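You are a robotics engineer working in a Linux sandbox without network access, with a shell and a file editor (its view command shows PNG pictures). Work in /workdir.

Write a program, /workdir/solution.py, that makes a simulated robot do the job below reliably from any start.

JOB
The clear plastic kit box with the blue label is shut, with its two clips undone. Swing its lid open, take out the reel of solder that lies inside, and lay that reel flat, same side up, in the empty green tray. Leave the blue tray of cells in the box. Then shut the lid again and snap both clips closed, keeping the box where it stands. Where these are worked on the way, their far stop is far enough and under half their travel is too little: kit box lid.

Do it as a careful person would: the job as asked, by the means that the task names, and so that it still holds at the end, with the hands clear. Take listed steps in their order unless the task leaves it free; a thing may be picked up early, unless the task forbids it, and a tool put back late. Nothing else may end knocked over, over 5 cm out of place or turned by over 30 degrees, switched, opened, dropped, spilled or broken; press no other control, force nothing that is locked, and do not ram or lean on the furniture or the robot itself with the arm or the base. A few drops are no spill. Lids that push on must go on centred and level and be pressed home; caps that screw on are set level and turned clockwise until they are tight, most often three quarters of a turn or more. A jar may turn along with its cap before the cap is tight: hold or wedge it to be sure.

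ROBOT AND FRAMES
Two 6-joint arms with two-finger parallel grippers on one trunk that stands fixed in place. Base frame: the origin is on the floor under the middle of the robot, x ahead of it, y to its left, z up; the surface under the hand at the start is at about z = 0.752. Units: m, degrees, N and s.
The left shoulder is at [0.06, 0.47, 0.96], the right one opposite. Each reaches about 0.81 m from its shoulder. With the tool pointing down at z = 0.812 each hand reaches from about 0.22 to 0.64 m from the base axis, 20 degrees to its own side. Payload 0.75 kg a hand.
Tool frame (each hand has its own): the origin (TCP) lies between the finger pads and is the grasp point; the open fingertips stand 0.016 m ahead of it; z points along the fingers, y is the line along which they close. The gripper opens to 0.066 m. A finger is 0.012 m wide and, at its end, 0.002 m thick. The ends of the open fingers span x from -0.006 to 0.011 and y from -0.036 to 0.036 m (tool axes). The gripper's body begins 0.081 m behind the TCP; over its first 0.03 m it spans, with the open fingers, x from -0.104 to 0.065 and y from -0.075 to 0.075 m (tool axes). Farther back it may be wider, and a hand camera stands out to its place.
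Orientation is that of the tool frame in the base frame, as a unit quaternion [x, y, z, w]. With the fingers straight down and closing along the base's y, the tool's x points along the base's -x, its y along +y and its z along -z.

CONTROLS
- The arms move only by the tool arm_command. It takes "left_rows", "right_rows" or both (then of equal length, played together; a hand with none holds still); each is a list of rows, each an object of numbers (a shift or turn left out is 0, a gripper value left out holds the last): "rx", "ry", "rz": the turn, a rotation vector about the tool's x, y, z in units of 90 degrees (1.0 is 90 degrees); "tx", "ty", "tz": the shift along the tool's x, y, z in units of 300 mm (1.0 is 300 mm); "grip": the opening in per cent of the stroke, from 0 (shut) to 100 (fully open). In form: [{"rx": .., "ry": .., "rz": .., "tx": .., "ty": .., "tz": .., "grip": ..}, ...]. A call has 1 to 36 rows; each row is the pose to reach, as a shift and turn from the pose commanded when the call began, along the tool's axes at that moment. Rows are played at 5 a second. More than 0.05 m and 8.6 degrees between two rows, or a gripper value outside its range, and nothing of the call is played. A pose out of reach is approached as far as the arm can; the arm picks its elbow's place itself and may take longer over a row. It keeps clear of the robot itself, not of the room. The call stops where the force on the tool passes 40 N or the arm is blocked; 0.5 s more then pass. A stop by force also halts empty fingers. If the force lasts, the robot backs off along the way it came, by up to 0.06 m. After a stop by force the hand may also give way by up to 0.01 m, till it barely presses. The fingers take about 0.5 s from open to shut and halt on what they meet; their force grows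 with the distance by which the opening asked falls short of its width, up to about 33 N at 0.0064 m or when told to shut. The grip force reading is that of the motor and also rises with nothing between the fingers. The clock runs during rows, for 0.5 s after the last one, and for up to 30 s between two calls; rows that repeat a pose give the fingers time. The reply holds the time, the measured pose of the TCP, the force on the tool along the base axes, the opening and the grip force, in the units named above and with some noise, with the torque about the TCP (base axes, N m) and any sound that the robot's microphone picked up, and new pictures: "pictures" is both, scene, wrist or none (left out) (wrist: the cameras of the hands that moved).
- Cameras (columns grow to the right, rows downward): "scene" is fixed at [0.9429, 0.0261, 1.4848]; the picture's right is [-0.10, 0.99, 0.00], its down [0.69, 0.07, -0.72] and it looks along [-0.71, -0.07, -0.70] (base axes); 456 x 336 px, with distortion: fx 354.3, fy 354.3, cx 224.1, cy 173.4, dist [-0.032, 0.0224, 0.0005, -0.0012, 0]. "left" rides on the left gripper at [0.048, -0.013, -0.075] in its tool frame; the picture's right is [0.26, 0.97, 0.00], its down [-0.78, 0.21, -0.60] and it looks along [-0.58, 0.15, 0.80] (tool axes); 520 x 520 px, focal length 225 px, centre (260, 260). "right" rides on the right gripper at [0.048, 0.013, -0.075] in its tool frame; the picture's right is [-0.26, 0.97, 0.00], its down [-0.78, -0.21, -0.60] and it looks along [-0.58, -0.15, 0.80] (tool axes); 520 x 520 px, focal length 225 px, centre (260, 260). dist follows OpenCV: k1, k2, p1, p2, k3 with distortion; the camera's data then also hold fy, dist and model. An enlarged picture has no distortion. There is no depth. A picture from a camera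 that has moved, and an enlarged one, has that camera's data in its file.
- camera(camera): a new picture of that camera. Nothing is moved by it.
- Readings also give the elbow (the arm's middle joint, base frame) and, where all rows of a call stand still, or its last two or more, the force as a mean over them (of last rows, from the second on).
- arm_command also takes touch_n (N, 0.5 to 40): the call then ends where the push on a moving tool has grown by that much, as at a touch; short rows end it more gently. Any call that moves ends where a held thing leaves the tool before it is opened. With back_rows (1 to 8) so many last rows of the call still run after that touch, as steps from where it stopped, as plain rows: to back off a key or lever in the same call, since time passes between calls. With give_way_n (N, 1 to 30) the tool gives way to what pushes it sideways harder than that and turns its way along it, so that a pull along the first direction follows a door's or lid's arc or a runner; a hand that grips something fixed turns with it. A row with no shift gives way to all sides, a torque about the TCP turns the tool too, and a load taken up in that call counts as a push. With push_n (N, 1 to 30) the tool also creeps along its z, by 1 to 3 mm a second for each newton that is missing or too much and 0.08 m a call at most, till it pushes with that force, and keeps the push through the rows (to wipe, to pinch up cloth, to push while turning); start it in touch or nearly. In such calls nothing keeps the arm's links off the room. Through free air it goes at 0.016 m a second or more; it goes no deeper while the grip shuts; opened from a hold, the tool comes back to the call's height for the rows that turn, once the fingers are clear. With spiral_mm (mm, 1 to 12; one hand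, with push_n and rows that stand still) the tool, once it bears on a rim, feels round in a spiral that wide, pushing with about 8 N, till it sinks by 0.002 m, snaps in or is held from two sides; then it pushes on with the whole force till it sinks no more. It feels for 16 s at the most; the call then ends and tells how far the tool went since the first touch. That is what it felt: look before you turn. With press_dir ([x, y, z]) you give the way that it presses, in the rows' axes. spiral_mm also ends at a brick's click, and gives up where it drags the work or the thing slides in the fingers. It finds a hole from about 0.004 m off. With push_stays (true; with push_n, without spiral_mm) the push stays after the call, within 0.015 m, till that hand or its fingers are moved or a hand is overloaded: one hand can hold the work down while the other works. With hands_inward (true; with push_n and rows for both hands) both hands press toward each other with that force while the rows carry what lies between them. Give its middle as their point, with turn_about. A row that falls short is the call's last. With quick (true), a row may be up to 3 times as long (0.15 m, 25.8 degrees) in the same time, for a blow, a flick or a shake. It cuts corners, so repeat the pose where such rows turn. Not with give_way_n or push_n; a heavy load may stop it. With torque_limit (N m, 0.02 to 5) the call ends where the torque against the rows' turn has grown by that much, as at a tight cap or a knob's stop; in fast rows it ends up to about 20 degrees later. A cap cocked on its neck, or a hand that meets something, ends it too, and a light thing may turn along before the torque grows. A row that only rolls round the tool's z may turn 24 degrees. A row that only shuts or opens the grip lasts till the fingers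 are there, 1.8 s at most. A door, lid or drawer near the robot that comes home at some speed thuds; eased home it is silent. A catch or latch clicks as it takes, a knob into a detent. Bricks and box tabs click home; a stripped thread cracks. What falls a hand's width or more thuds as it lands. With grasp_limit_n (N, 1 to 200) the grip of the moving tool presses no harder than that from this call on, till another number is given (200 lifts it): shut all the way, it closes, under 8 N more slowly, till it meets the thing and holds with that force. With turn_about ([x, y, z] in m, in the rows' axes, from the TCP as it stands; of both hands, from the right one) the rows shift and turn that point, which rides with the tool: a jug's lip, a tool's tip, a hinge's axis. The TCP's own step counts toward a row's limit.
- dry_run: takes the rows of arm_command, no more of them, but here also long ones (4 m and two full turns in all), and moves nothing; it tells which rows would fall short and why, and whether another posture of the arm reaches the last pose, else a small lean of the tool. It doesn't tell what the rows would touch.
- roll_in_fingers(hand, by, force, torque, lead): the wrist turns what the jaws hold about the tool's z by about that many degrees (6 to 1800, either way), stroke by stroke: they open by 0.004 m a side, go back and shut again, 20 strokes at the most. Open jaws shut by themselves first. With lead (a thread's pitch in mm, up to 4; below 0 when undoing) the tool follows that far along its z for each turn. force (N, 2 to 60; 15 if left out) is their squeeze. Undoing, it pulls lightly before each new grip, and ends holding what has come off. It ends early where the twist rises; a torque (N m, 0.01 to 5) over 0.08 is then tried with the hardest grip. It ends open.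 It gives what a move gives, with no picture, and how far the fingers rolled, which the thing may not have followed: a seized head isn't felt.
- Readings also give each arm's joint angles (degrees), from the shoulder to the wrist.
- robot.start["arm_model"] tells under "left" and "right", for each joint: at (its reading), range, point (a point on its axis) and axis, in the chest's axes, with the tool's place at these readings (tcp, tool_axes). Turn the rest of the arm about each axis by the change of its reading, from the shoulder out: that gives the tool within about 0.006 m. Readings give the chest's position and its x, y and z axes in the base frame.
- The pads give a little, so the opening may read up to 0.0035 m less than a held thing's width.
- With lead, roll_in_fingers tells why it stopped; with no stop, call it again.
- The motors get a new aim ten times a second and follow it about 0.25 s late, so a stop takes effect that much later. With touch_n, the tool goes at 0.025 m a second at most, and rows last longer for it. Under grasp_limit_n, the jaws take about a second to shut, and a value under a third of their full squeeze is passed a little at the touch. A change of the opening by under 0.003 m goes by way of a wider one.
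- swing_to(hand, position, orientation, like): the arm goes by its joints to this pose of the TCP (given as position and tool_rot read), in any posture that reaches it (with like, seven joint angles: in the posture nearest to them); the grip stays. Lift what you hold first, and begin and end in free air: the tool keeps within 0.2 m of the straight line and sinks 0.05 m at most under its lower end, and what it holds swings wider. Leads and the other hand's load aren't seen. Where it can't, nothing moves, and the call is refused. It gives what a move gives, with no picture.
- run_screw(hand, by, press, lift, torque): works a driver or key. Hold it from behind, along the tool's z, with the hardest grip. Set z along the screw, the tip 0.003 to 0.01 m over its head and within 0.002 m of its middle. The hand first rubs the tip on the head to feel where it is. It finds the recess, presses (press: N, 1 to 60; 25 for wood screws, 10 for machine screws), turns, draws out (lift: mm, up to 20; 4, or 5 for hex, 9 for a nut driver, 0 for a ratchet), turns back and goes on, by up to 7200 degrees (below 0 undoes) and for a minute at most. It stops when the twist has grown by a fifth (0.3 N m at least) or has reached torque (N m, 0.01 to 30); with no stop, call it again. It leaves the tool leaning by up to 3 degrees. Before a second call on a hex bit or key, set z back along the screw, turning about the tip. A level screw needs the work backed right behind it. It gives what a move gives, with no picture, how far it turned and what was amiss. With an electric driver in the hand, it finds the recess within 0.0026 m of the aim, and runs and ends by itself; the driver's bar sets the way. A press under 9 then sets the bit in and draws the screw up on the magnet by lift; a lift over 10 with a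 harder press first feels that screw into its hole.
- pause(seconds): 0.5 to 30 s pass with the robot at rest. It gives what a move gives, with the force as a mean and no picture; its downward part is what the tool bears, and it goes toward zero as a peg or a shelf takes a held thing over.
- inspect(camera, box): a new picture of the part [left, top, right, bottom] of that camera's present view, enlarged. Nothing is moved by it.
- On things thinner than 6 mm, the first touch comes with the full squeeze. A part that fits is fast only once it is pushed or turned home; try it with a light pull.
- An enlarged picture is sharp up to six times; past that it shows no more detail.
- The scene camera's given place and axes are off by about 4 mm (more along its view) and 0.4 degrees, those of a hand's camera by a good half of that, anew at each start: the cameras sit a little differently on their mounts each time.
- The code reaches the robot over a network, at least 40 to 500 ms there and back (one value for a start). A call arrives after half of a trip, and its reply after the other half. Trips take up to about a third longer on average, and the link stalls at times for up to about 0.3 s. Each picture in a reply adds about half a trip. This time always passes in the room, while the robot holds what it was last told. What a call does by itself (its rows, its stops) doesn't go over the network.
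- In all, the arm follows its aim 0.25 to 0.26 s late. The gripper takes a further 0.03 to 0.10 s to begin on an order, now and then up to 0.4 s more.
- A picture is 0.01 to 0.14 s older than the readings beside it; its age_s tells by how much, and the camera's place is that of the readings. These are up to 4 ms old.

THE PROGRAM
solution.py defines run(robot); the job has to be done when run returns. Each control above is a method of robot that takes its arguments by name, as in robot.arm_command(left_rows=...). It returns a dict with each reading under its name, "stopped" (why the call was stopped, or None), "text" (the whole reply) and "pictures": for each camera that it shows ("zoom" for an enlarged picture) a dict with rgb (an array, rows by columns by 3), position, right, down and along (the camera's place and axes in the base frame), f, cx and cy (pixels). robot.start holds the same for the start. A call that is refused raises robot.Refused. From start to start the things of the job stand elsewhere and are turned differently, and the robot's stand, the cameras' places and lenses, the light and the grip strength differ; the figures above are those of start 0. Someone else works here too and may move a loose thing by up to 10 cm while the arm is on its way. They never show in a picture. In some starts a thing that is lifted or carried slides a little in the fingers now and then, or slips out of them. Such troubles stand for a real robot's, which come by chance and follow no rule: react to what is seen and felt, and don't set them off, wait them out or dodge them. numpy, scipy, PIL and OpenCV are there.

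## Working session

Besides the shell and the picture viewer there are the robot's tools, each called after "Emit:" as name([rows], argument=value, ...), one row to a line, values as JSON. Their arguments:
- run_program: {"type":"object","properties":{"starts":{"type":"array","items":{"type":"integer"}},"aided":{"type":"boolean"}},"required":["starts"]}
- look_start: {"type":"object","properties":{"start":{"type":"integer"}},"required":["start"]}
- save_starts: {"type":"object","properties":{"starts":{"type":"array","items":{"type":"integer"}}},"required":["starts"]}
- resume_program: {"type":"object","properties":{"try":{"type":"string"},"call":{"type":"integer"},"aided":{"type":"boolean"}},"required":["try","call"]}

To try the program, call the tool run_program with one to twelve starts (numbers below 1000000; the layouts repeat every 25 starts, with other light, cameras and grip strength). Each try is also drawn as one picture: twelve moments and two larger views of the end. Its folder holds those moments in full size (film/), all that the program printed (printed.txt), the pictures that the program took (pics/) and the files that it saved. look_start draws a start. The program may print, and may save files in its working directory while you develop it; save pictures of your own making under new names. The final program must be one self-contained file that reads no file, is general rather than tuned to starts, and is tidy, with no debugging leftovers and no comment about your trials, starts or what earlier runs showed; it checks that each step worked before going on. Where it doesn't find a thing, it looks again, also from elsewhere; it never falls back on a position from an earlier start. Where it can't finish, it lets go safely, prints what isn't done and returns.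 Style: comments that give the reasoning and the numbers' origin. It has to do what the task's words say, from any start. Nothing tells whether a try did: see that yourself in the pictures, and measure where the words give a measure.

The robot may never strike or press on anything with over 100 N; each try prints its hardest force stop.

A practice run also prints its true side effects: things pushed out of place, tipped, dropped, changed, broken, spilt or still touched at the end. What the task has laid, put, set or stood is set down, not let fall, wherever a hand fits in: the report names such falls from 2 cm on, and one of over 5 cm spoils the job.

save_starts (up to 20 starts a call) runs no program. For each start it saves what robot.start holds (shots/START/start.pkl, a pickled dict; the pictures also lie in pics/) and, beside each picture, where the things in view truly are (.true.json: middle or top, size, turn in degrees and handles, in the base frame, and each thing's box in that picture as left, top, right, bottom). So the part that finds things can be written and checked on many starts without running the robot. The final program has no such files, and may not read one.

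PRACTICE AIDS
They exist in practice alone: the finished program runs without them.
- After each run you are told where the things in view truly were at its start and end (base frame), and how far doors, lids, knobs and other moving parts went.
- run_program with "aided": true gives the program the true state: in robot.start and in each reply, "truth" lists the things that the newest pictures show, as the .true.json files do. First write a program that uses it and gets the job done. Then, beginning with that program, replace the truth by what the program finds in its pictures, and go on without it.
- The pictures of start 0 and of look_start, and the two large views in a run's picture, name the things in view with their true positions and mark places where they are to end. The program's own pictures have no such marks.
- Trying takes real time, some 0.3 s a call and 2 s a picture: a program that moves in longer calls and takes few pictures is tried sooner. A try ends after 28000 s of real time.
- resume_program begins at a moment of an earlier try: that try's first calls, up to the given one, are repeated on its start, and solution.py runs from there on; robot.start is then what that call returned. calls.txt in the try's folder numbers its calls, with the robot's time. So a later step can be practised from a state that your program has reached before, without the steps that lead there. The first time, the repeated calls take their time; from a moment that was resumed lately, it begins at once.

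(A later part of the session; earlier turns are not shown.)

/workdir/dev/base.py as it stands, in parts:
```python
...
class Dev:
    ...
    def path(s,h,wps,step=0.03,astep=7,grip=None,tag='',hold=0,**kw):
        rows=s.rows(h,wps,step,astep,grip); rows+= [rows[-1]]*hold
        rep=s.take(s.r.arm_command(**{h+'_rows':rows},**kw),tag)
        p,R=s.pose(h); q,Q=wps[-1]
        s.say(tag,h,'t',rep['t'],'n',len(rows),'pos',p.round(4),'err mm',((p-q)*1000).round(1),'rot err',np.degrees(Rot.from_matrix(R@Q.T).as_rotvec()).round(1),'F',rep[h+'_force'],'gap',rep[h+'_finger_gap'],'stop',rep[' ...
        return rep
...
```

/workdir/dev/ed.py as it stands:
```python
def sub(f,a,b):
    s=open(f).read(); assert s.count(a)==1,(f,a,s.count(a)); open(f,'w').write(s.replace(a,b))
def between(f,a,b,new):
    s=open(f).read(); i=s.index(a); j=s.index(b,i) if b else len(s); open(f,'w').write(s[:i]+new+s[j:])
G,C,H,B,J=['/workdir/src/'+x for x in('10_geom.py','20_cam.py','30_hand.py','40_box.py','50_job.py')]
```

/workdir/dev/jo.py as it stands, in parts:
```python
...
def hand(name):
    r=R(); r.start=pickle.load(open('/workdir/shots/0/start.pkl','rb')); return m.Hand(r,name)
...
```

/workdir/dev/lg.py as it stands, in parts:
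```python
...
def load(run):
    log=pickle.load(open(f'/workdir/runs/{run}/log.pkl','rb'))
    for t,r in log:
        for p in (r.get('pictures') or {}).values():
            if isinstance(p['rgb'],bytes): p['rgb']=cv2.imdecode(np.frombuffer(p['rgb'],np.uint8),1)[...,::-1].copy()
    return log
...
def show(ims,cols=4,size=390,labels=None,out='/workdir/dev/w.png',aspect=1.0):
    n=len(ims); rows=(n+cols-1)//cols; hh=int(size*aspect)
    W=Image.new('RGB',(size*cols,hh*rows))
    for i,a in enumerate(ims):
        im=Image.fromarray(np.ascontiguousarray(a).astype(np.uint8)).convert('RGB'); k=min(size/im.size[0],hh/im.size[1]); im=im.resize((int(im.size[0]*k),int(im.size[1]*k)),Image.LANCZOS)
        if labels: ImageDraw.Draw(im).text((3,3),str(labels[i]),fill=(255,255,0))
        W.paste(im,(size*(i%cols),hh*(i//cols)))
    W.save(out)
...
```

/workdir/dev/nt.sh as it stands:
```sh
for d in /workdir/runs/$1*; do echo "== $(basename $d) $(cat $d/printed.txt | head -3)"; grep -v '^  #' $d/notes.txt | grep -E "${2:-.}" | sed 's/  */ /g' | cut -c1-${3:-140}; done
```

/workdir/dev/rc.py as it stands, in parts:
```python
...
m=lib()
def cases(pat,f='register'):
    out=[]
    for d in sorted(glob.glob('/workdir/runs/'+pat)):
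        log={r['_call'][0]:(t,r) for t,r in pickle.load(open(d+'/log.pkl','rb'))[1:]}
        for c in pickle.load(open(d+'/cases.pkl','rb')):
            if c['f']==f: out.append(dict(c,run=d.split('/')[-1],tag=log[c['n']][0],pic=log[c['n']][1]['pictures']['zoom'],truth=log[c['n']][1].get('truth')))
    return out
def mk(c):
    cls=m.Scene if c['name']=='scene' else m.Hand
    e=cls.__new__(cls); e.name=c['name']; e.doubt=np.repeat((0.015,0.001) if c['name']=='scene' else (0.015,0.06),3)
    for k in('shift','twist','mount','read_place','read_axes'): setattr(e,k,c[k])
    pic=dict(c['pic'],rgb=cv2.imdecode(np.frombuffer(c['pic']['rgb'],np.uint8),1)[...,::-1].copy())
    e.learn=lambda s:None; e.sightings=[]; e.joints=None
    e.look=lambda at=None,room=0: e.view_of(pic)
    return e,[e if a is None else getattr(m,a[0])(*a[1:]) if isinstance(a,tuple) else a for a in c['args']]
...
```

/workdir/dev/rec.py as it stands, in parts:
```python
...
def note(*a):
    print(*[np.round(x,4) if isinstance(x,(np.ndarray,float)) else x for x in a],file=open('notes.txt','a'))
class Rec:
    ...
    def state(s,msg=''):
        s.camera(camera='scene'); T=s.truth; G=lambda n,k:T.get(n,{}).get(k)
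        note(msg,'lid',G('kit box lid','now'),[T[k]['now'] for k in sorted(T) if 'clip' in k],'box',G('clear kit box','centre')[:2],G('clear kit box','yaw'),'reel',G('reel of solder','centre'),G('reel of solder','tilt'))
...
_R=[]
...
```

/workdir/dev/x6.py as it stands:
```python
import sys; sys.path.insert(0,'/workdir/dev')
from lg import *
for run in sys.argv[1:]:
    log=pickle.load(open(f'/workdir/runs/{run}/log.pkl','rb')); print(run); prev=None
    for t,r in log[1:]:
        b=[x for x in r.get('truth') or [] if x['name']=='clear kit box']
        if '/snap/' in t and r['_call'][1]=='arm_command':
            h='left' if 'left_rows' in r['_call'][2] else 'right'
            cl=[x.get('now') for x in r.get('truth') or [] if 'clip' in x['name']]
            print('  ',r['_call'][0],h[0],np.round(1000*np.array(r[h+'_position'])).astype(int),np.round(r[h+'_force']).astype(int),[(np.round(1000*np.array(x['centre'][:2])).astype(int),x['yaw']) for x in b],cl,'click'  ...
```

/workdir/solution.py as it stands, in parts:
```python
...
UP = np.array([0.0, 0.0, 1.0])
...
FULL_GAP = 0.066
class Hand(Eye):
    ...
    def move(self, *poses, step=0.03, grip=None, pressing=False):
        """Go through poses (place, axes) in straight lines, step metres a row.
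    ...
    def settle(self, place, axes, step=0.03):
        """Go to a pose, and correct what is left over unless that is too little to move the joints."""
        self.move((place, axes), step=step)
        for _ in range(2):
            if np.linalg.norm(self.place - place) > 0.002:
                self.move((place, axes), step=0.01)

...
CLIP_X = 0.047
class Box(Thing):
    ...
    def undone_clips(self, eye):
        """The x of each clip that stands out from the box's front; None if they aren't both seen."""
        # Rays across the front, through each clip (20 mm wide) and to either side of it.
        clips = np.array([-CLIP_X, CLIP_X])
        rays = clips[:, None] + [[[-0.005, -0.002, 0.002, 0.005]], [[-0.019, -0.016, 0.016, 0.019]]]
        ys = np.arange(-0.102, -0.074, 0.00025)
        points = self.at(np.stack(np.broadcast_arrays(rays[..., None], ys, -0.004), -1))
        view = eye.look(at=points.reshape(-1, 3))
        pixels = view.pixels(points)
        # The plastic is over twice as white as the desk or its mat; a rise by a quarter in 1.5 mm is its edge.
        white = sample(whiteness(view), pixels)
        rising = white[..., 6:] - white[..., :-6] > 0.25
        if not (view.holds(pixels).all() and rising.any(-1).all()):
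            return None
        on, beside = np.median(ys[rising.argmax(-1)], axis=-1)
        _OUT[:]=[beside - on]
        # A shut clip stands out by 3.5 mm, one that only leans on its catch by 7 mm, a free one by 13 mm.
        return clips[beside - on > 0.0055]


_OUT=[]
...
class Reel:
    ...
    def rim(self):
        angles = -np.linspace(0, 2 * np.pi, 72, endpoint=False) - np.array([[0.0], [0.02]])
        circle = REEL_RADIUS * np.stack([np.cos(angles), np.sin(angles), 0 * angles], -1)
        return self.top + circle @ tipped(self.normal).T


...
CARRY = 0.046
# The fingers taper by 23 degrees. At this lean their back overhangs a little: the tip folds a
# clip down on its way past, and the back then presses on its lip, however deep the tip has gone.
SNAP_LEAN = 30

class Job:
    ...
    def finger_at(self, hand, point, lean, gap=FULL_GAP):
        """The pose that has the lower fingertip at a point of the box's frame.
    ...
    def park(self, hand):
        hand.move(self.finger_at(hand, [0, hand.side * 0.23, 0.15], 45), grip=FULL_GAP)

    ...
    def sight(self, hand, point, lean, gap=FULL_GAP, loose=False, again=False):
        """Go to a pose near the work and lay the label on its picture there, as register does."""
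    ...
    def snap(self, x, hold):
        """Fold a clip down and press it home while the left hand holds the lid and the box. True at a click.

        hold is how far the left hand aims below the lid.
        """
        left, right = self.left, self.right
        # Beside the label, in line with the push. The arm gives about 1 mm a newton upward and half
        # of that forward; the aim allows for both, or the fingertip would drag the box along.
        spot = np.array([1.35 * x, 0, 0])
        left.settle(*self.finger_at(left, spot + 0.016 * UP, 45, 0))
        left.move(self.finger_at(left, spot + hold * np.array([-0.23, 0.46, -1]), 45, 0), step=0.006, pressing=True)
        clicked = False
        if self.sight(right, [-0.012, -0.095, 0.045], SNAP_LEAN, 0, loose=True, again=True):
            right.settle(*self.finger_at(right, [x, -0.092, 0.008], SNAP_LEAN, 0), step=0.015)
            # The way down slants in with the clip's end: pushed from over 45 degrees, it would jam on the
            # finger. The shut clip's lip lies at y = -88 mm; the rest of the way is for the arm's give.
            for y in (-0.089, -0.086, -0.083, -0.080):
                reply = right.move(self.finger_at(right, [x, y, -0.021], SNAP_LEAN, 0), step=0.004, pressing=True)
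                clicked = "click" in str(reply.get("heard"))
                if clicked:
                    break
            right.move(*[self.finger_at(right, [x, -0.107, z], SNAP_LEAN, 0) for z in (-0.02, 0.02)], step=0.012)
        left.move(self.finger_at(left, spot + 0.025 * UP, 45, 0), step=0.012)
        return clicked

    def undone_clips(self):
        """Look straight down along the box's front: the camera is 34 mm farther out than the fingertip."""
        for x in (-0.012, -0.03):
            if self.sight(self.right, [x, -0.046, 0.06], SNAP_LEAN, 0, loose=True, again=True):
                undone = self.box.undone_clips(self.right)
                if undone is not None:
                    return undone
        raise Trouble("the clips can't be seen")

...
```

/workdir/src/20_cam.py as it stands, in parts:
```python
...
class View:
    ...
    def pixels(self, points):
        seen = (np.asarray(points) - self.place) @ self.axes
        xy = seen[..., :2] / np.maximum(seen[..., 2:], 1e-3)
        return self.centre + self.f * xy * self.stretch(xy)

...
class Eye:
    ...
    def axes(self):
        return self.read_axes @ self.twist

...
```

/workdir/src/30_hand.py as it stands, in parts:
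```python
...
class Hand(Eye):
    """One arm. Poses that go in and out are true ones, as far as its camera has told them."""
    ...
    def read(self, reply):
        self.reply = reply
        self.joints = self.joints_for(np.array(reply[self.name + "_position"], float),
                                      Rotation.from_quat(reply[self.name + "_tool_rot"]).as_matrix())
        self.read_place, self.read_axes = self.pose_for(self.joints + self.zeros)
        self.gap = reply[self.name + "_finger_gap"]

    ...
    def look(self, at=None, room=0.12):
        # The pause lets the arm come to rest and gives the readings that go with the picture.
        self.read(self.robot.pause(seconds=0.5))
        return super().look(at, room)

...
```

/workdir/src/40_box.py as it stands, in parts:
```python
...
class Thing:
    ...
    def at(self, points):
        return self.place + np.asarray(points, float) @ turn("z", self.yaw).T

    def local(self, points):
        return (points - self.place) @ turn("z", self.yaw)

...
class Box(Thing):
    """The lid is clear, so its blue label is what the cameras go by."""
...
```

Emit:
run_program(starts=[31,26,6,30], aided=true)

```text
start 31: the program ran to its end; ended at 200 s after 127 calls; force stops 0; side effects: none; picture: runs/025_start31/film.png
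truly, at the start (base frame, m): kit box lid middle [0.324, -0.042, 0.791], turned to -0.0 degrees (shut 0.0, open 186.0); reel of solder middle [0.36, -0.05, 0.766], turned -90.0 degrees; parts tray top [0.618, -0.05, 0.754], turned -151.0 degrees; left kit box clip middle [0.278, -0.133, 0.786], turned to 80.0 degrees (shut 0.0, open 80.0); yellow wire reel middle [0.33, 0.1, 0.763], turned -90.0 degrees; fresh alkaline cell middle [0.275, -0.008, 0.761], turned 0.0 degrees; clear kit box middle [0.325, -0.041, 0.769], turned 0.0 degrees; fresh alkaline cell middle [0.275, -0.025, 0.761], turned 0.0 degrees; fresh alkaline cell middle [0.275, -0.042, 0.761], turned 0.0 degrees; fresh alkaline cell middle [0.275, -0.059, 0.761], turned 0.0 degrees; tray of fresh cells middle [0.275, -0.05, 0.76], turned 0.0 degrees; fresh alkaline cell middle [0.275, -0.076, 0.761], turned 0.0 degrees; fresh alkaline cell middle [0.275, -0.093, 0.761], turned 0.0 degrees; parts tray middle [0.618, -0.05, 0.764], turned -151.0 degrees; sealed controller board pack middle [0.486, -0.309, 0.76], turned 0.0 degrees; sealed button pack middle [0.602, -0.154, 0.755], turned 0.0 degrees
truly, at the end (base frame, m): kit box lid middle [0.324, -0.041, 0.791], turned to -0.0 degrees (shut 0.0, open 186.0); reel of solder middle [0.619, -0.05, 0.767], turned -138.0 degrees; parts tray top [0.618, -0.05, 0.754], turned -151.0 degrees; left kit box clip middle [0.277, -0.132, 0.783], turned to 55.6 degrees (shut 0.0, open 80.0); yellow wire reel middle [0.33, 0.1, 0.763], turned -90.0 degrees; sealed controller board pack middle [0.486, -0.309, 0.76], turned 0.0 degrees; fresh alkaline cell middle [0.274, -0.092, 0.761], turned 0.0 degrees; fresh alkaline cell middle [0.275, -0.007, 0.761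], turned 0.0 degrees; fresh alkaline cell middle [0.274, -0.075, 0.761], turned 0.0 degrees; sealed character display pack middle [0.429, -0.414, 0.761], turned 0.0 degrees; fresh alkaline cell middle [0.274, -0.024, 0.761], turned 0.0 degrees; ultrasonic sensor middle [0.496, -0.359, 0.759], turned -103.0 degrees; fresh alkaline cell middle [0.274, -0.058, 0.761], turned 0.0 degrees; clear kit box middle [0.325, -0.041, 0.769], turned 0.0 degrees; fresh alkaline cell middle [0.274, -0.041, 0.761], turned 0.0 degrees; sealed diode pack middle [0.503, -0.399, 0.758], turned 0.0 degrees
truly, parts that move: kit box lid turns from 0 (shut) to 186 (open) degrees: -0 at the start, -0 to 181.5 on the way, -0 at the end; left kit box clip turns from 0 (shut) to 80 (open) degrees: 80 at the start, 55.6 to 80 on the way, 55.6 at the end; right kit box clip turns from 0 (shut) to 80 (open) degrees: 80 at the start, 38.1 to 80 on the way, 38.1 at the end; ctrl key slides from 0 (shut) to 4 (open) mm: -0 at the start, -0 to -0 on the way, -0 at the end; fn key slides from 0 (shut) to 4 (open) mm: -0 at the start, -0 to -0 on the way, -0 at the end; alt key slides from 0 (shut) to 4 (open) mm: -0 at the start, -0 to -0 on the way, -0 at the end; shift key slides from 0 (shut) to 4 (open) mm: -0 at the start, -0 to -0 on the way, -0 at the end; z key slides from 0 (shut) to 4 (open) mm: -0 at the start, -0 to -0 on the way, -0 at the end
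Stopped: the clips can't be seen. Not done: snap the clips.

start 26: the program ran to its end; ended at 174 s after 122 calls; force stops 0; side effects: none; picture: runs/025_start26/film.png
truly, at the start (base frame, m): kit box lid middle [0.374, 0.158, 0.791], turned to -0.0 degrees (shut 0.0, open 186.0); reel of solder middle [0.41, 0.15, 0.766], turned -90.0 degrees; parts tray top [0.682, 0.203, 0.754], turned 87.0 degrees; fresh alkaline cell middle [0.325, 0.107, 0.761], turned 0.0 degrees; fresh alkaline cell middle [0.325, 0.124, 0.761], turned 0.0 degrees; fresh alkaline cell middle [0.325, 0.141, 0.761], turned 0.0 degrees; tray of fresh cells middle [0.325, 0.15, 0.76], turned 0.0 degrees; fresh alkaline cell middle [0.325, 0.158, 0.761], turned 0.0 degrees; clear kit box middle [0.375, 0.159, 0.769], turned 0.0 degrees; fresh alkaline cell middle [0.325, 0.175, 0.761], turned 0.0 degrees; fresh alkaline cell middle [0.325, 0.192, 0.761], turned 0.0 degrees; sealed controller board pack middle [0.536, -0.109, 0.76], turned 0.0 degrees; yellow wire reel middle [0.38, 0.3, 0.763], turned -90.0 degrees; sealed character display pack middle [0.479, -0.214, 0.761], turned 0.0 degrees; ultrasonic sensor middle [0.546, -0.159, 0.759], turned -103.0 degrees; sealed diode pack middle [0.553, -0.199, 0.758], turned 0.0 degrees
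truly, at the end (base frame, m): kit box lid middle [0.375, 0.158, 0.791], turned to -0.0 degrees (shut 0.0, open 186.0); reel of solder middle [0.685, 0.204, 0.767], turned -105.0 degrees; parts tray top [0.682, 0.203, 0.754], turned 87.0 degrees; left kit box clip middle [0.329, 0.074, 0.779], turned to -0.0 degrees (shut 0.0, open 80.0); yellow wire reel middle [0.38, 0.3, 0.763], turned -90.0 degrees; sealed controller board pack middle [0.536, -0.109, 0.76], turned 0.0 degrees; fresh alkaline cell middle [0.326, 0.107, 0.761], turned 0.0 degrees; sealed character display pack middle [0.479, -0.214, 0.761], turned 0.0 degrees; fresh alkaline cell middle [0.325, 0.192, 0.761], turned 0.0 degrees; fresh alkaline cell middle [0.326, 0.124, 0.761], turned 0.0 degrees; ultrasonic sensor middle [0.546, -0.159, 0.759], turned -103.0 degrees; fresh alkaline cell middle [0.326, 0.175, 0.761], turned 0.0 degrees; fresh alkaline cell middle [0.326, 0.141, 0.761], turned 0.0 degrees; clear kit box middle [0.376, 0.158, 0.769], turned 0.0 degrees; sealed diode pack middle [0.553, -0.199, 0.758], turned 0.0 degrees; fresh alkaline cell middle [0.326, 0.158, 0.761], turned 0.0 degrees
truly, parts that move: kit box lid turns from 0 (shut) to 186 (open) degrees: -0 at the start, -0 to 181.5 on the way, -0 at the end; right kit box clip turns from 0 (shut) to 80 (open) degrees: 80 at the start, 43.3 to 80 on the way, 43.3 at the end; left kit box clip turns from 0 (shut) to 80 (open) degrees: 80 at the start, 0 to 80 on the way, -0 at the end; ctrl key slides from 0 (shut) to 4 (open) mm: -0 at the start, -0 to -0 on the way, -0 at the end; fn key slides from 0 (shut) to 4 (open) mm: -0 at the start, -0 to -0 on the way, -0 at the end; shift key slides from 0 (shut) to 4 (open) mm: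 -0 at the start, -0 to -0 on the way, -0 at the end; caps key slides from 0 (shut) to 4 (open) mm: -0 at the start, -0 to -0 on the way, -0 at the end; tab key slides from 0 (shut) to 4 (open) mm: -0 at the start, -0 to -0 on the way, -0 at the end
Stopped: the clips can't be seen. Not done: snap the clips.

start 6: the program ran to its end; ended at 168 s after 125 calls; force stops 0; side effects: none; picture: runs/025_start6/film.png
truly, at the start (base frame, m): kit box lid middle [0.324, -0.042, 0.791], turned to -0.0 degrees (shut 0.0, open 186.0); reel of solder middle [0.36, -0.05, 0.766], turned -90.0 degrees; parts tray top [0.618, -0.05, 0.754], turned -151.0 degrees; left kit box clip middle [0.277, -0.133, 0.786], turned to 80.0 degrees (shut 0.0, open 80.0); fresh alkaline cell middle [0.275, -0.008, 0.761], turned 0.0 degrees; fresh alkaline cell middle [0.275, -0.025, 0.761], turned 0.0 degrees; yellow wire reel middle [0.33, 0.1, 0.763], turned -90.0 degrees; fresh alkaline cell middle [0.275, -0.042, 0.761], turned 0.0 degrees; clear kit box middle [0.325, -0.042, 0.769], turned 0.0 degrees; fresh alkaline cell middle [0.275, -0.059, 0.761], turned 0.0 degrees; tray of fresh cells middle [0.275, -0.05, 0.76], turned 0.0 degrees; fresh alkaline cell middle [0.275, -0.076, 0.761], turned 0.0 degrees; fresh alkaline cell middle [0.275, -0.093, 0.761], turned 0.0 degrees; sealed controller board pack middle [0.486, -0.309, 0.76], turned 0.0 degrees; ultrasonic sensor middle [0.496, -0.359, 0.759], turned -103.0 degrees; sealed character display pack middle [0.429, -0.415, 0.761], turned 0.0 degrees
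truly, at the end (base frame, m): kit box lid middle [0.323, -0.038, 0.791], turned to -0.0 degrees (shut 0.0, open 186.0); reel of solder middle [0.617, -0.051, 0.767], turned -140.0 degrees; parts tray top [0.618, -0.05, 0.754], turned -151.0 degrees; left kit box clip middle [0.279, -0.127, 0.781], turned to 30.7 degrees (shut 0.0, open 80.0); yellow wire reel middle [0.33, 0.1, 0.763], turned -90.0 degrees; sealed controller board pack middle [0.486, -0.309, 0.76], turned 0.0 degrees; fresh alkaline cell middle [0.273, -0.007, 0.761], turned 1.0 degrees; fresh alkaline cell middle [0.275, -0.092, 0.761], turned 2.0 degrees; fresh alkaline cell middle [0.273, -0.024, 0.761], turned 1.0 degrees; fresh alkaline cell middle [0.274, -0.075, 0.761], turned 2.0 degrees; sealed character display pack middle [0.429, -0.415, 0.761], turned 0.0 degrees; clear kit box middle [0.324, -0.038, 0.769], turned 2.0 degrees; ultrasonic sensor middle [0.496, -0.359, 0.759], turned -103.0 degrees; fresh alkaline cell middle [0.274, -0.041, 0.761], turned 2.0 degrees; fresh alkaline cell middle [0.274, -0.058, 0.761], turned 2.0 degrees; sealed diode pack middle [0.503, -0.399, 0.758], turned 0.0 degrees
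truly, parts that move: kit box lid turns from 0 (shut) to 186 (open) degrees: -0 at the start, -0 to 181.5 on the way, -0 at the end; left kit box clip turns from 0 (shut) to 80 (open) degrees: 80 at the start, 30.6 to 80 on the way, 30.7 at the end; right kit box clip turns from 0 (shut) to 80 (open) degrees: 80 at the start, 38.7 to 80 on the way, 38.7 at the end; ctrl key slides from 0 (shut) to 4 (open) mm: -0 at the start, -0 to -0 on the way, -0 at the end; fn key slides from 0 (shut) to 4 (open) mm: -0 at the start, -0 to -0 on the way, -0 at the end; alt key slides from 0 (shut) to 4 (open) mm: -0 at the start, -0 to -0 on the way, -0 at the end; shift key slides from 0 (shut) to 4 (open) mm: -0 at the start, -0 to -0 on the way, -0 at the end; z key slides from 0 (shut) to 4 (open) mm: -0 at the start, -0 to -0 on the way, -0 at the end
Stopped: the clips can't be seen. Not done: snap the clips.

start 30: the program ran to its end; ended at 171 s after 126 calls; force stops 0; side effects: none; picture: runs/025_start30/film.png
truly, at the start (base frame, m): kit box lid middle [0.324, -0.042, 0.791], turned to -0.0 degrees (shut 0.0, open 186.0); reel of solder middle [0.36, -0.05, 0.766], turned -90.0 degrees; parts tray top [0.543, -0.021, 0.754], turned -103.0 degrees; right kit box clip middle [0.372, -0.133, 0.787], turned to 80.0 degrees (shut 0.0, open 80.0); left kit box clip middle [0.278, -0.133, 0.786], turned to 80.0 degrees (shut 0.0, open 80.0); fresh alkaline cell middle [0.275, -0.008, 0.761], turned 0.0 degrees; yellow wire reel middle [0.33, 0.1, 0.763], turned -90.0 degrees; fresh alkaline cell middle [0.275, -0.025, 0.761], turned 0.0 degrees; fresh alkaline cell middle [0.275, -0.042, 0.761], turned 0.0 degrees; clear kit box middle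 [0.325, -0.041, 0.769], turned 0.0 degrees; fresh alkaline cell middle [0.275, -0.059, 0.761], turned 0.0 degrees; tray of fresh cells middle [0.275, -0.05, 0.76], turned 0.0 degrees; fresh alkaline cell middle [0.275, -0.076, 0.761], turned 0.0 degrees; fresh alkaline cell middle [0.275, -0.093, 0.761], turned 0.0 degrees; sealed controller board pack middle [0.486, -0.309, 0.76], turned 0.0 degrees; sealed character display pack middle [0.429, -0.414, 0.761], turned 0.0 degrees
truly, at the end (base frame, m): kit box lid middle [0.325, -0.048, 0.791], turned to -0.0 degrees (shut 0.0, open 186.0); reel of solder middle [0.54, -0.022, 0.767], turned -60.0 degrees; parts tray top [0.543, -0.021, 0.754], turned -103.0 degrees; left kit box clip middle [0.279, -0.133, 0.779], turned to 0.0 degrees (shut 0.0, open 80.0); yellow wire reel middle [0.33, 0.1, 0.763], turned -90.0 degrees; sealed controller board pack middle [0.486, -0.309, 0.76], turned 0.0 degrees; fresh alkaline cell middle [0.276, -0.1, 0.761], turned 1.0 degrees; sealed character display pack middle [0.429, -0.414, 0.761], turned 0.0 degrees; fresh alkaline cell middle [0.275, -0.015, 0.761], turned 1.0 degrees; fresh alkaline cell middle [0.276, -0.083, 0.761], turned 1.0 degrees; ultrasonic sensor middle [0.496, -0.359, 0.759], turned -103.0 degrees; fresh alkaline cell middle [0.275, -0.032, 0.761], turned 1.0 degrees; fresh alkaline cell middle [0.276, -0.066, 0.761], turned 1.0 degrees; sealed diode pack middle [0.503, -0.399, 0.758], turned 0.0 degrees; clear kit box middle [0.326, -0.048, 0.769], turned 1.0 degrees; fresh alkaline cell middle [0.275, -0.049, 0.761], turned 1.0 degrees
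truly, parts that move: kit box lid turns from 0 (shut) to 186 (open) degrees: -0 at the start, -0 to 181.4 on the way, -0 at the end; right kit box clip turns from 0 (shut) to 80 (open) degrees: 80 at the start, 80 to 80 on the way, 80 at the end; left kit box clip turns from 0 (shut) to 80 (open) degrees: 80 at the start, 0 to 80 on the way, 0 at the end; ctrl key slides from 0 (shut) to 4 (open) mm: -0 at the start, -0 to -0 on the way, -0 at the end; fn key slides from 0 (shut) to 4 (open) mm: -0 at the start, -0 to -0 on the way, -0 at the end; shift key slides from 0 (shut) to 4 (open) mm: -0 at the start, -0 to -0 on the way, -0 at the end; alt key slides from 0 (shut) to 4 (open) mm: -0 at the start, -0 to -0 on the way, -0 at the end; caps key slides from 0 (shut) to 4 (open) mm: -0 at the start, -0 to -0 on the way, -0 at the end
Stopped: the clips can't be seen. Not done: snap the clips.
```

```bash
cd /workdir && for s in 31 6 30; do sh dev/nt.sh 025_start$s | tail -14; done; python3 dev/x6.py 025_start30 025_start6; python3 dev/rc.py '025*'
```

```text
> 86 register r[[10.5 3.2 -2.4] [ 1.2 0.2 -0. -3.2 -0.8 2.5]] -> Box [ 0.3342 -0.0425] -0.4
> 95 snap -> False
 T lid -0.0 [55.7, 79.9] box [0.324, -0.041] 0.0 reel [0.619, -0.05, 0.767] 0
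FAKE lim -0.0924
 surprise r [1. 1. 1.] [-0.1 -0.3 -0.3] {}
> 103 register r[[10.5 3.2 -2.4] [ 1.2 0.2 -0. -3.2 -0.8 2.5]] -> Box [ 0.3341 -0.0427] -0.2
> 111 snap -> False
 T lid -0.0 [55.6, 38.1] box [0.325, -0.041] 0.0 reel [0.619, -0.05, 0.767] 0
 surprise r [0. 0. 1.] [ 0.1 -0.1 -0.1] {}
> 116 register r[[10.5 3.2 -2.3] [ 1.2 0.2 -0. -3.2 -0.8 2.5]] -> Box [ 0.3338 -0.0419] -0.2
> 118 undone_clips right -> None
 surprise r [-1. -1. -1.] [ 0. -0.1 0.1] {}
> 121 register r[[10.5 3.2 -2.4] [ 1.2 0.2 -0. -3.2 -0.8 2.5]] -> Box [ 0.334 -0.0421] -0.2
> 123 undone_clips right -> None
> 86 register r[[-5.8 3.4 -1.3] [ 1.2 0.1 -0. -3.3 -0.7 2.7]] -> Box [ 0.3187 -0.0426] -0.5
> 95 snap -> False
 T lid -0.0 [30.7, 79.9] box [0.325, -0.042] 0.0 reel [0.617, -0.051, 0.767] 0
FAKE lim -0.0935
 surprise r [ 1. 0. -0.] [-0.1 -0.3 -0.3] {}
> 102 register r[[-5.8 3.4 -2. ] [ 1.2 0.1 -0. -3.3 -0.7 2.7]] -> Box [ 0.319 -0.0427] -0.2
> 109 snap -> False
 T lid -0.0 [30.7, 38.7] box [0.325, -0.042] 0.0 reel [0.617, -0.051, 0.767] 0
 surprise r [ 1. -4. 1.] [-0.1 0.1 -0.1] {}
> 114 register r[[-5.8 3.4 -2.3] [ 1.2 0.1 -0. -3.3 -0.7 2.7]] -> Box [ 0.3175 -0.0379] 1.3
> 116 undone_clips right -> None
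 surprise r [-1. -0. 0.] [-0.1 0.2 -0. ] {}
> 119 register r[[-5.8 3.4 -2.2] [ 1.2 0.1 -0. -3.3 -0.7 2.7]] -> Box [ 0.3168 -0.0378] 1.3
> 121 undone_clips right -> None
! 92 snap_clips/_snap2/snap/move click 
> 94 snap -> True
 T lid -0.0 [0.1, 80.0] box [0.326, -0.049] 0.0 reel [0.54, -0.022, 0.767] 0
FAKE lim -0.0909
 surprise r [0. 0. 0.] [-0. -0.2 -0.2] {}
> 101 register r[[-3.2 -5.5 -1.9] [ 1.2 0.1 0.2 -3.1 0.2 2.8]] -> Box [ 0.3166 -0.0598] 0.0
> 110 snap -> False
 T lid -0.0 [0.0, 80.0] box [0.326, -0.049] 0.0 reel [0.54, -0.022, 0.767] 0
 surprise r [ 1. -1. 0.] [ 0. 0.1 -0.1] {}
> 115 register r[[-3.2 -5.5 -2.3] [ 1.2 0.1 0.2 -3.1 0.2 2.8]] -> Box [ 0.316 -0.0577] 0.5
> 117 undone_clips right -> None
 surprise r [-0. 0. -0.] [-0. 0. 0.] {}
> 120 register r[[-3.2 -5.5 -2.1] [ 1.2 0.1 0.2 -3.1 0.2 2.8]] -> Box [ 0.3153 -0.0584] 0.4
> 122 undone_clips right -> None
025_start30
   82 l [270 -38 826] [-5 11  6] [(array([326, -49]), 0.0)] [80.0, 80.0] 
   83 l [266 -32 822] [  8 -13  -9] [(array([326, -49]), 0.0)] [80.0, 80.0] 
   84 l [268 -34 826] [-1  2 -7] [(array([326, -49]), 0.0)] [80.0, 80.0] 
   85 l [266 -31 805] [ 0 -1 11] [(array([326, -49]), 0.0)] [80.0, 80.0] 
   86 r [ 320 -156  856] [-9 -9  3] [(array([326, -49]), 0.0)] [80.0, 80.0] 
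   89 r [ 285 -155  818] [3 2 6] [(array([326, -49]), 0.0)] [80.0] 
   90 r [ 285 -152  821] [  0  -2 -10] [(array([326, -49]), 0.0)] [80.0] 
   91 r [ 283 -152  819] [-11  -9   3] [(array([326, -49]), 0.0)] [80.0] 
   92 r [ 289 -151  790] [-6 -7  7] [(array([326, -49]), 0.0)] [0.1] click
   93 r [ 286 -169  831] [ -2   0 -10] [(array([326, -49]), 0.0)] [0.1] 
   94 l [269 -34 835] [ 0  0 -7] [(array([326, -49]), 0.0)] [0.1] 
   96 l [395 -30 828] [-12  12   4] [(array([326, -49]), 0.0)] [0.1] 
   97 l [396 -33 826] [-11  12   6] [(array([326, -49]), 0.0)] [0.1] 
   98 l [395 -31 809] [ 4 -4 11] [(array([326, -49]), 0.0)] [0.0] 
   99 r [ 319 -158  853] [-11  -7   1] [(array([326, -49]), 0.0)] [0.0] 
   102 r [ 380 -151  824] [-13  -7   3] [(array([326, -49]), 0.0)] [0.0] 
   103 r [ 380 -154  818] [3 2 6] [(array([326, -49]), 0.0)] [0.0] 
   104 r [ 381 -157  817] [-2 -2 -9] [(array([326, -49]), 0.0)] [0.0] 
   105 r [ 380 -154  793] [ 2 -1  7] [(array([326, -49]), 0.0)] [0.0] 
   106 r [ 382 -154  793] [-12  -6   6] [(array([326, -49]), 0.0)] [0.0] 
   107 r [ 381 -153  792] [3 1 6] [(array([326, -49]), 0.0)] [0.0] 
   108 r [ 381 -153  791] [3 4 3] [(array([326, -49]), 0.0)] [0.0] 
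   109 r [ 381 -170  833] [ -2   0 -11] [(array([326, -49]), 0.0)] [0.0] 
   110 l [395 -31 831] [-1  2 -9] [(array([326, -49]), 0.0)] [0.0] 
025_start6
   81 l [268 -38 815] [-5 10  7] [(array([325, -42]), 0.0)] [80.0, 80.0] 
   82 l [267 -41 814] [-6 11  6] [(array([325, -42]), 0.0)] [80.0, 80.0] 
   83 l [265 -41 803] [ 0 -2 18] [(array([325, -42]), 0.0)] [80.0, 80.0] 
   84 r [ 319 -144  855] [-9 -8  2] [(array([325, -42]), 0.0)] [80.0, 80.0] 
   87 r [ 284 -147  815] [ 0 -1  4] [(array([325, -42]), 0.0)] [80.0, 80.0] 
   88 r [ 286 -144  821] [-2 -1 -8] [(array([325, -42]), 0.0)] [80.0, 80.0] 
   89 r [ 285 -146  816] [4 0 5] [(array([325, -42]), 0.0)] [80.0, 80.0] 
   90 r [ 285 -148  786] [0 1 5] [(array([325, -42]), 0.0)] [79.9, 30.7] 
   91 r [ 286 -146  788] [ 9  9 -8] [(array([325, -42]), 0.0)] [79.9, 30.7] 
   92 r [ 286 -145  789] [ 0 -1 -7] [(array([325, -42]), 0.0)] [79.9, 30.7] 
   93 r [ 287 -145  789] [ 0 -2 -8] [(array([325, -42]), 0.0)] [79.9, 30.6] 
   94 r [ 285 -160  830] [-2  0 -9] [(array([325, -42]), 0.0)] [79.9, 30.7] 
   95 l [264 -41 817] [ 1  0 -9] [(array([325, -42]), 0.0)] [79.9, 30.7] 
   97 l [392 -43 818] [-12  12   5] [(array([325, -42]), 0.0)] [79.9, 30.7] 
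   98 l [394 -44 815] [-11  12   5] [(array([325, -42]), 0.0)] [79.9, 30.7] 
   99 l [395 -41 803] [ 4 -3 16] [(array([325, -42]), 0.0)] [79.9, 30.7] 
   100 r [ 317 -150  853] [-10  -7   1] [(array([325, -42]), 0.0)] [79.9, 30.7] 
   103 r [ 379 -146  820] [-9 -5  4] [(array([325, -42]), 0.0)] [79.9, 30.7] 
   104 r [ 381 -149  788] [1 1 6] [(array([325, -42]), 0.0)] [38.7, 30.7] 
   105 r [ 379 -148  788] [ 7  4 -9] [(array([325, -42]), 0.0)] [38.7, 30.7] 
   106 r [ 382 -147  791] [-3  0 -8] [(array([325, -42]), 0.0)] [38.7, 30.7] 
   107 r [ 381 -149  789] [12  8 -7] [(array([325, -42]), 0.0)] [38.7, 30.7] 
   108 r [ 381 -161  831] [ -3   0 -10] [(array([325, -42]), 0.0)] [38.7, 30.7] 
   109 l [394 -40 816] [ 0  0 -9] [(array([325, -42]), 0.0)] [38.7, 30.7] 
025_start26 70 scene shut_lid/register/look None
025_start30 71 scene shut_lid/register/look None
025_start31 71 scene shut_lid/register/look None
025_start6 70 scene shut_lid/register/look None
```

View /workdir/dev/w.png

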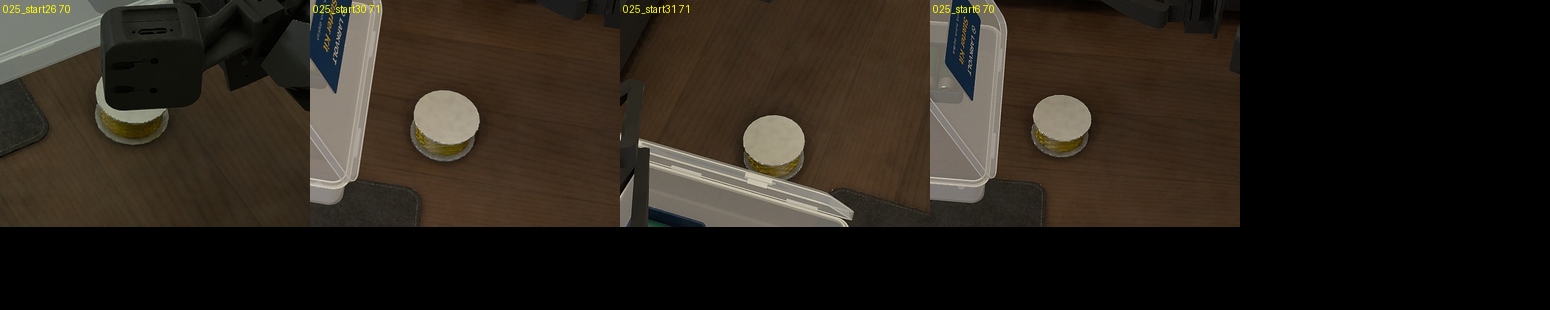

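```bash
cd /workdir && cat > dev/y3.py <<'E'
import sys; sys.path.insert(0,'/workdir/dev')
from rc import *
from scipy.spatial.transform import Rotation as Ro
for d in sorted(glob.glob('/workdir/runs/'+sys.argv[1])):
    try: L=pickle.load(open(d+'/log.pkl','rb')); C=pickle.load(open(d+'/cases.pkl','rb'))
    except Exception: continue
    log={r['_call'][0]:(t,r) for t,r in L[1:]}
    st=L[0][1]; st=dict(st,pictures={c:dict(p,rgb=np.zeros((4,4,3))) for c,p in st['pictures'].items()})
    H=m.Hand(type('R',(),dict(start=st))(),'right')
    for i,c in enumerate(C):
        if c['name']=='right' and '/snap/sight' in log[c['n']][0] and c['out']!='None':
            nxt=[k for k in C[i+1:] if k['name']=='right'][0]
            H.shift,H.twist,H.zeros=nxt['shift'],nxt['twist'],nxt['zeros']; box=m.Box(*nxt['args'][1][1:])
            n=c['n']+1; out=[]; first=None
            while '/snap/' in log[n][0] and 'right_rows' in log[n][1]['_call'][2]:
                r=log[n][1]; H.read(r); tip=1000*box.local(H.place+H.axes@m.FINGERTIP)
                nm='left kit box clip' if tip[0]<0 else 'right kit box clip'
                a=[x.get('now') for x in r.get('truth') or [] if x['name']==nm]
                if 'settle' in log[n][0]: first=tip
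                elif tip[2]<5: out.append('(%d %.1f %d: %s)'%(round(tip[0]),tip[1],round(tip[2]),round(a[0]) if a else '?'))
                n+=1
            print(d.split('/')[-1].ljust(12),'top %d %.1f %d'%tuple(first),*out)
E
python3 dev/y3.py '02[2-5]*' | sort -k3,3n -s | awk '{print ($3<0?"A ":"B ") $0}' | sort -s -k1,1
cat > dev/y1.py <<'E'
import sys; sys.path.insert(0,'/workdir/dev')
from rc import *
C=cases(sys.argv[1],'undone_clips')[::int(sys.argv[2])][:6]
ims=[]
for c in C:
    e,a=mk(c); v=e.look(); im=v.rgb.astype(np.uint8).copy(); box=a[0]
    for x in(-0.047,0.047):
        for y in(-0.074,-0.083,-0.088,-0.095,-0.102):
            for dx in(-0.019,0,0.019):
                p=v.pixels(box.at([x+dx,y,-0.004])); cv2.circle(im,tuple(int(k) for k in p),1,(255,0,0),-1)
    ims.append(im)
show(ims,cols=2,size=600,labels=[c['run'] for c in C])
E
python3 dev/y1.py '025*' 2
```

```text
A 022_start23  top -50 -94.7 4 (-43 -89.0 -17: 10) (-48 -87.6 -19: 0)
A 025_start30  top -50 -90.1 7 (-45 -88.9 -21: 0)
A 024_start31  top -49 -90.4 6 (-45 -94.9 -21: 52) (-43 -92.2 -22: 45) (-43 -91.6 -23: 43) (-44 -88.2 -25: 29) (-45 -84.0 -23: 31)
A 022_start16  top -48 -93.5 4 (-44 -91.7 -19: 17) (-46 -88.0 -20: 0)
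A 024_start26  top -48 -92.4 8 (-48 -92.9 -22: 30) (-45 -90.4 -22: 23) (-46 -86.8 -22: 0)
A 024_start29  top -48 -92.8 6 (-46 -90.5 -19: 0)
A 022_start22  top -47 -93.8 8 (-47 -90.6 -21: 0)
A 022_start26  top -47 -92.3 7 (-46 -90.1 -19: 0)
A 023_start26  top -47 -92.6 6 (-46 -89.1 -18: ?)
A 025_start26  top -47 -92.6 7 (-47 -85.6 -17: 10) (-47 -85.9 -18: 0)
A 025_start31  top -47 -92.0 6 (-48 -95.9 -21: 56) (-47 -94.1 -21: 56) (-47 -93.6 -21: 56) (-47 -93.4 -21: 56)
A 025_start6   top -47 -92.4 6 (-48 -94.8 -24: 31) (-47 -92.9 -22: 31) (-47 -91.9 -21: 31) (-46 -91.8 -21: 31)
A 022_start15  top -46 -92.5 7 (-48 -91.1 -22: 0)
A 022_start21  top -46 -92.3 7 (-49 -91.7 -21: 0)
A 022_start24  top -46 -92.1 8 (-48 -91.1 -21: 0)
A 023_start28  top -46 -92.1 7 (-49 -90.7 -21: 0)
A 022_start25  top -45 -92.3 7 (-49 -91.5 -22: 15) (-48 -87.8 -21: 0)
B 022_start16  top 45 -91.2 8 (49 -90.9 -20: 0)
B 022_start21  top 45 -91.1 8 (47 -93.0 -21: 36) (48 -90.8 -22: 34) (48 -89.9 -23: 28) (47 -84.9 -23: 0)
B 022_start22  top 45 -90.9 7 (47 -93.7 -23: 35) (48 -90.4 -22: 33) (48 -88.7 -24: 22) (48 -85.0 -22: 0)
B 022_start23  top 45 -92.4 8 (50 -91.3 -20: 27) (49 -89.1 -22: 24) (48 -85.7 -22: 0)
B 022_start25  top 45 -91.8 7 (45 -92.7 -23: 27) (48 -89.4 -22: 22) (51 -85.7 -20: 0)
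B 024_start29  top 45 -92.2 7 (48 -89.2 -20: 0)
B 024_start31  top 45 -91.2 8 (47 -91.4 -20: 24) (48 -88.2 -21: 18) (47 -84.8 -21: 0)
B 025_start6   top 45 -91.1 8 (47 -94.3 -23: 39) (45 -93.6 -24: 39) (48 -92.2 -21: 39) (48 -94.2 -22: 39)
B 022_start15  top 46 -92.2 9 (45 -92.3 -24: 23) (46 -89.2 -24: 17) (46 -86.1 -23: 0)
B 022_start26  top 46 -91.1 7 (46 -92.9 -22: 31) (48 -89.8 -22: 24) (49 -85.7 -21: 0)
B 023_start28  top 46 -91.4 7 (48 -92.6 -22: 30) (48 -89.5 -23: 25) (48 -89.3 -22: 24) (48 -84.7 -23: 0)
B 024_start26  top 46 -90.3 8 (47 -92.3 -21: 33) (48 -89.9 -21: 28) (48 -88.1 -23: 16) (49 -85.0 -22: 0)
B 025_start26  top 46 -90.8 8 (47 -94.6 -22: 43) (46 -95.1 -23: 43) (46 -95.3 -23: 43) (46 -95.6 -24: 43)
B 025_start31  top 46 -91.5 7 (45 -93.3 -22: 38) (46 -92.1 -20: 38) (46 -92.4 -21: 38) (46 -92.6 -22: 38)
B 022_start24  top 47 -91.6 7 (48 -91.2 -21: 20) (48 -89.4 -22: 20) (49 -85.8 -21: 0)
B 023_start26  top 47 -90.5 7 (45 -93.1 -23: 32) (45 -89.9 -23: 21) (47 -86.0 -21: 0)
B 025_start30  top 47 -94.0 4 (46 -91.5 -19: ?) (49 -90.6 -19: ?) (47 -89.9 -20: ?) (47 -90.1 -21: ?)
```

View /workdir/dev/w.png

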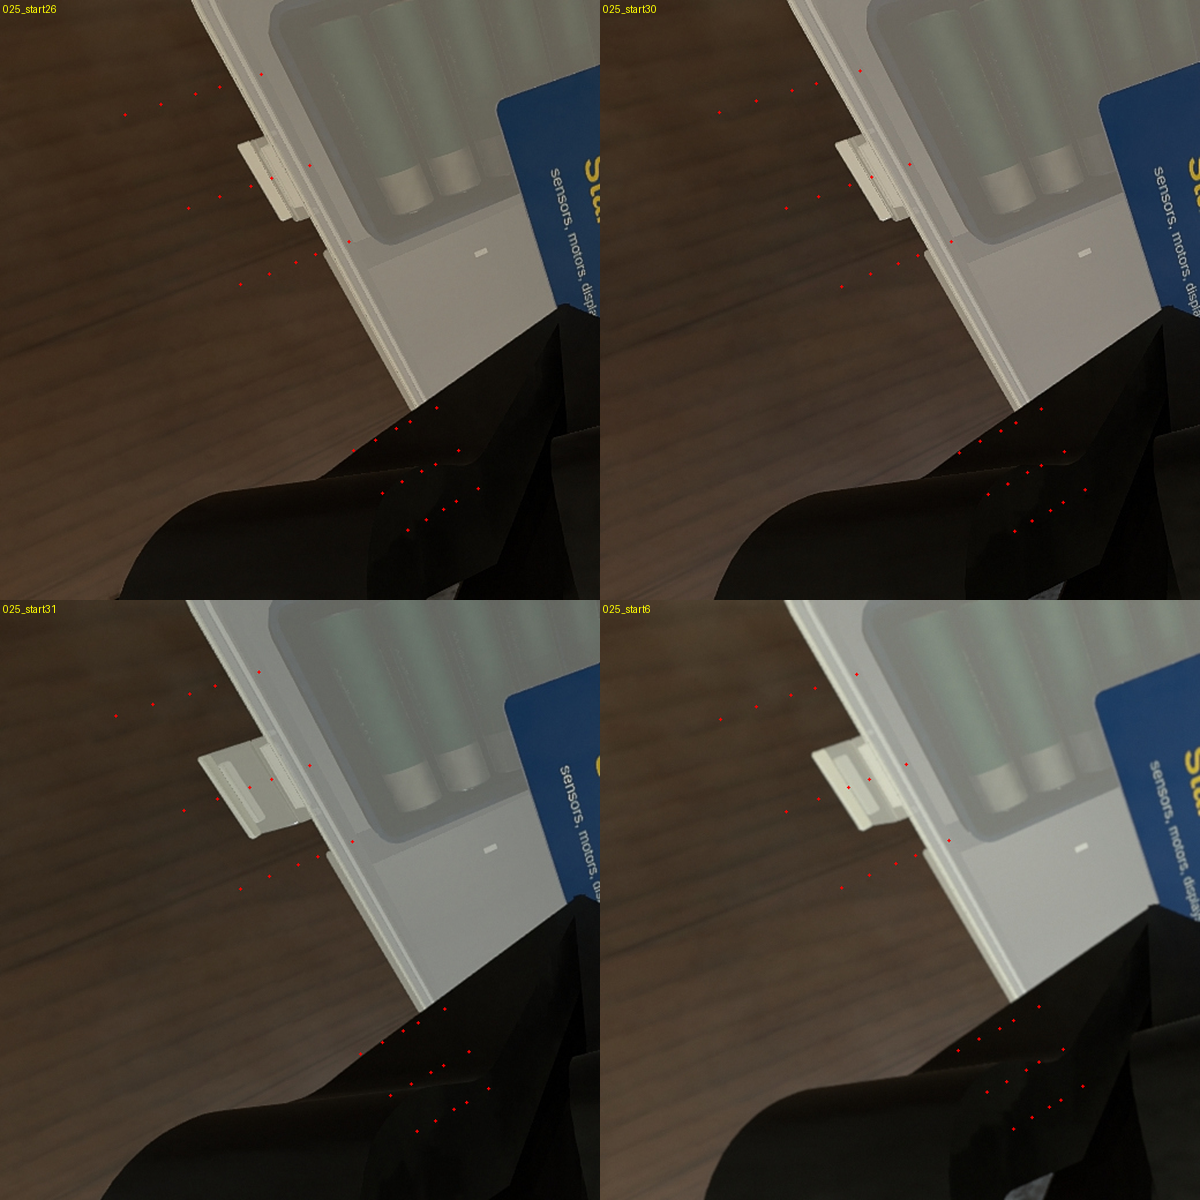

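```bash
cd /workdir && cat > dev/e51.py <<'E'
import sys; sys.path.insert(0,'/workdir/dev')
from ed import *
sub(J,"hand.move(self.finger_at(hand, [0, hand.side * 0.23, 0.15], 45), grip=FULL_GAP)","hand.move(self.finger_at(hand, [0, hand.side * 0.23, 0.15], 45))")
between(J,"# The fingers taper by 23","SNAP_LEAN = 30","""# The fingers taper by 23 degrees. At this lean their back stands nearly upright: the tip folds a
# clip down on its way past, and the back then presses on its lip, however deep the tip has gone.
""")
between(J,"            right.settle(*self.finger_at(right, [x, -0.092, 0.008]","                reply = right.move","""            # The tip lands midway between the clip's hinge, at y = -82 mm, and its end, at -95 mm.
            right.settle(*self.finger_at(right, [x, -0.089, 0.01], SNAP_LEAN, 0), step=0.015)
            # The shut clip's lip lies at y = -87 mm; the rest of the way is for the arm's give.
            for y in (-0.089, -0.086, -0.083, -0.080):
""")
between(J,'        """Look straight down along','                undone = self.box','''        """Look straight down along the box's front, between the open fingers."""
        for x in (-0.01, -0.025):
            if self.sight(self.right, [x, -0.094, 0.07], 20, loose=True, again=True):
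''')
sub(J,"spot + 0.025 * UP, 45, 0)","spot + 0.03 * UP, 45, 0)")
between(B,"        # Rays across the front","        view = eye.look(at=points","""        # Rays across the front: through each clip, which is 17 mm wide, at the height of its lip when
        # shut, and to either side of it at the height of the lid's rim.
        clips = np.array([-CLIP_X, CLIP_X])
        xs = clips[:, None] + [[[-0.004, -0.002, 0.002, 0.004]], [[-0.016, -0.013, 0.013, 0.016]]]
        ys = np.arange(-0.102, -0.074, 0.00025)
        zs = np.reshape([-0.014, -0.006], (2, 1, 1, 1))
        points = self.at(np.stack(np.broadcast_arrays(xs[..., None], ys, zs), -1))
""")
sub(B,"beside - on > 0.0055","beside - on > 0.0085")
E
python3 dev/e51.py
cat > dev/hook5.py <<'E'
# first snaps are aimed off, or cut short, to see the window and half-folded clips
_snap=Job.snap; _uc=Job.undone_clips; _cnt=[0]; _rng=[]
def _snap2(self,x,hold):
    if not _rng: _rng.append(np.random.default_rng(int(np.asarray(self.robot.start['pictures']['scene']['rgb']).sum()))); _rng.append(_rng[0].integers(2))
    _cnt[0]+=1
    if _cnt[0]>2: return _snap(self,x,hold)
    fa=self.finger_at; short=(_cnt[0]+_rng[1])%2; lim=_rng[0].uniform(-0.092,-0.088) if short else _rng[0].uniform(0.002,0.006); note('FAKE',short,lim)
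    def fa2(hand,point,lean,gap=FULL_GAP):
        if hand is self.right and point[0]==x and point[1]>-0.1:
            point=[point[0],min(point[1]-0.003,lim) if short else point[1]+lim,point[2]]
        return fa(hand,point,lean,gap)
    self.finger_at=fa2
    try: return _snap(self,x,hold)
    finally: del self.finger_at
def _uc2(self):
    o=_uc(self); note('OUT',1000*_OUT[0]); _R[0].state('  TT'); return o
Job.snap,Job.undone_clips=_snap2,_uc2
E
cat src/*.py dev/rec.py dev/hook5.py > solution.py; python3 -c "import solution"
```

```text
(no output)
```

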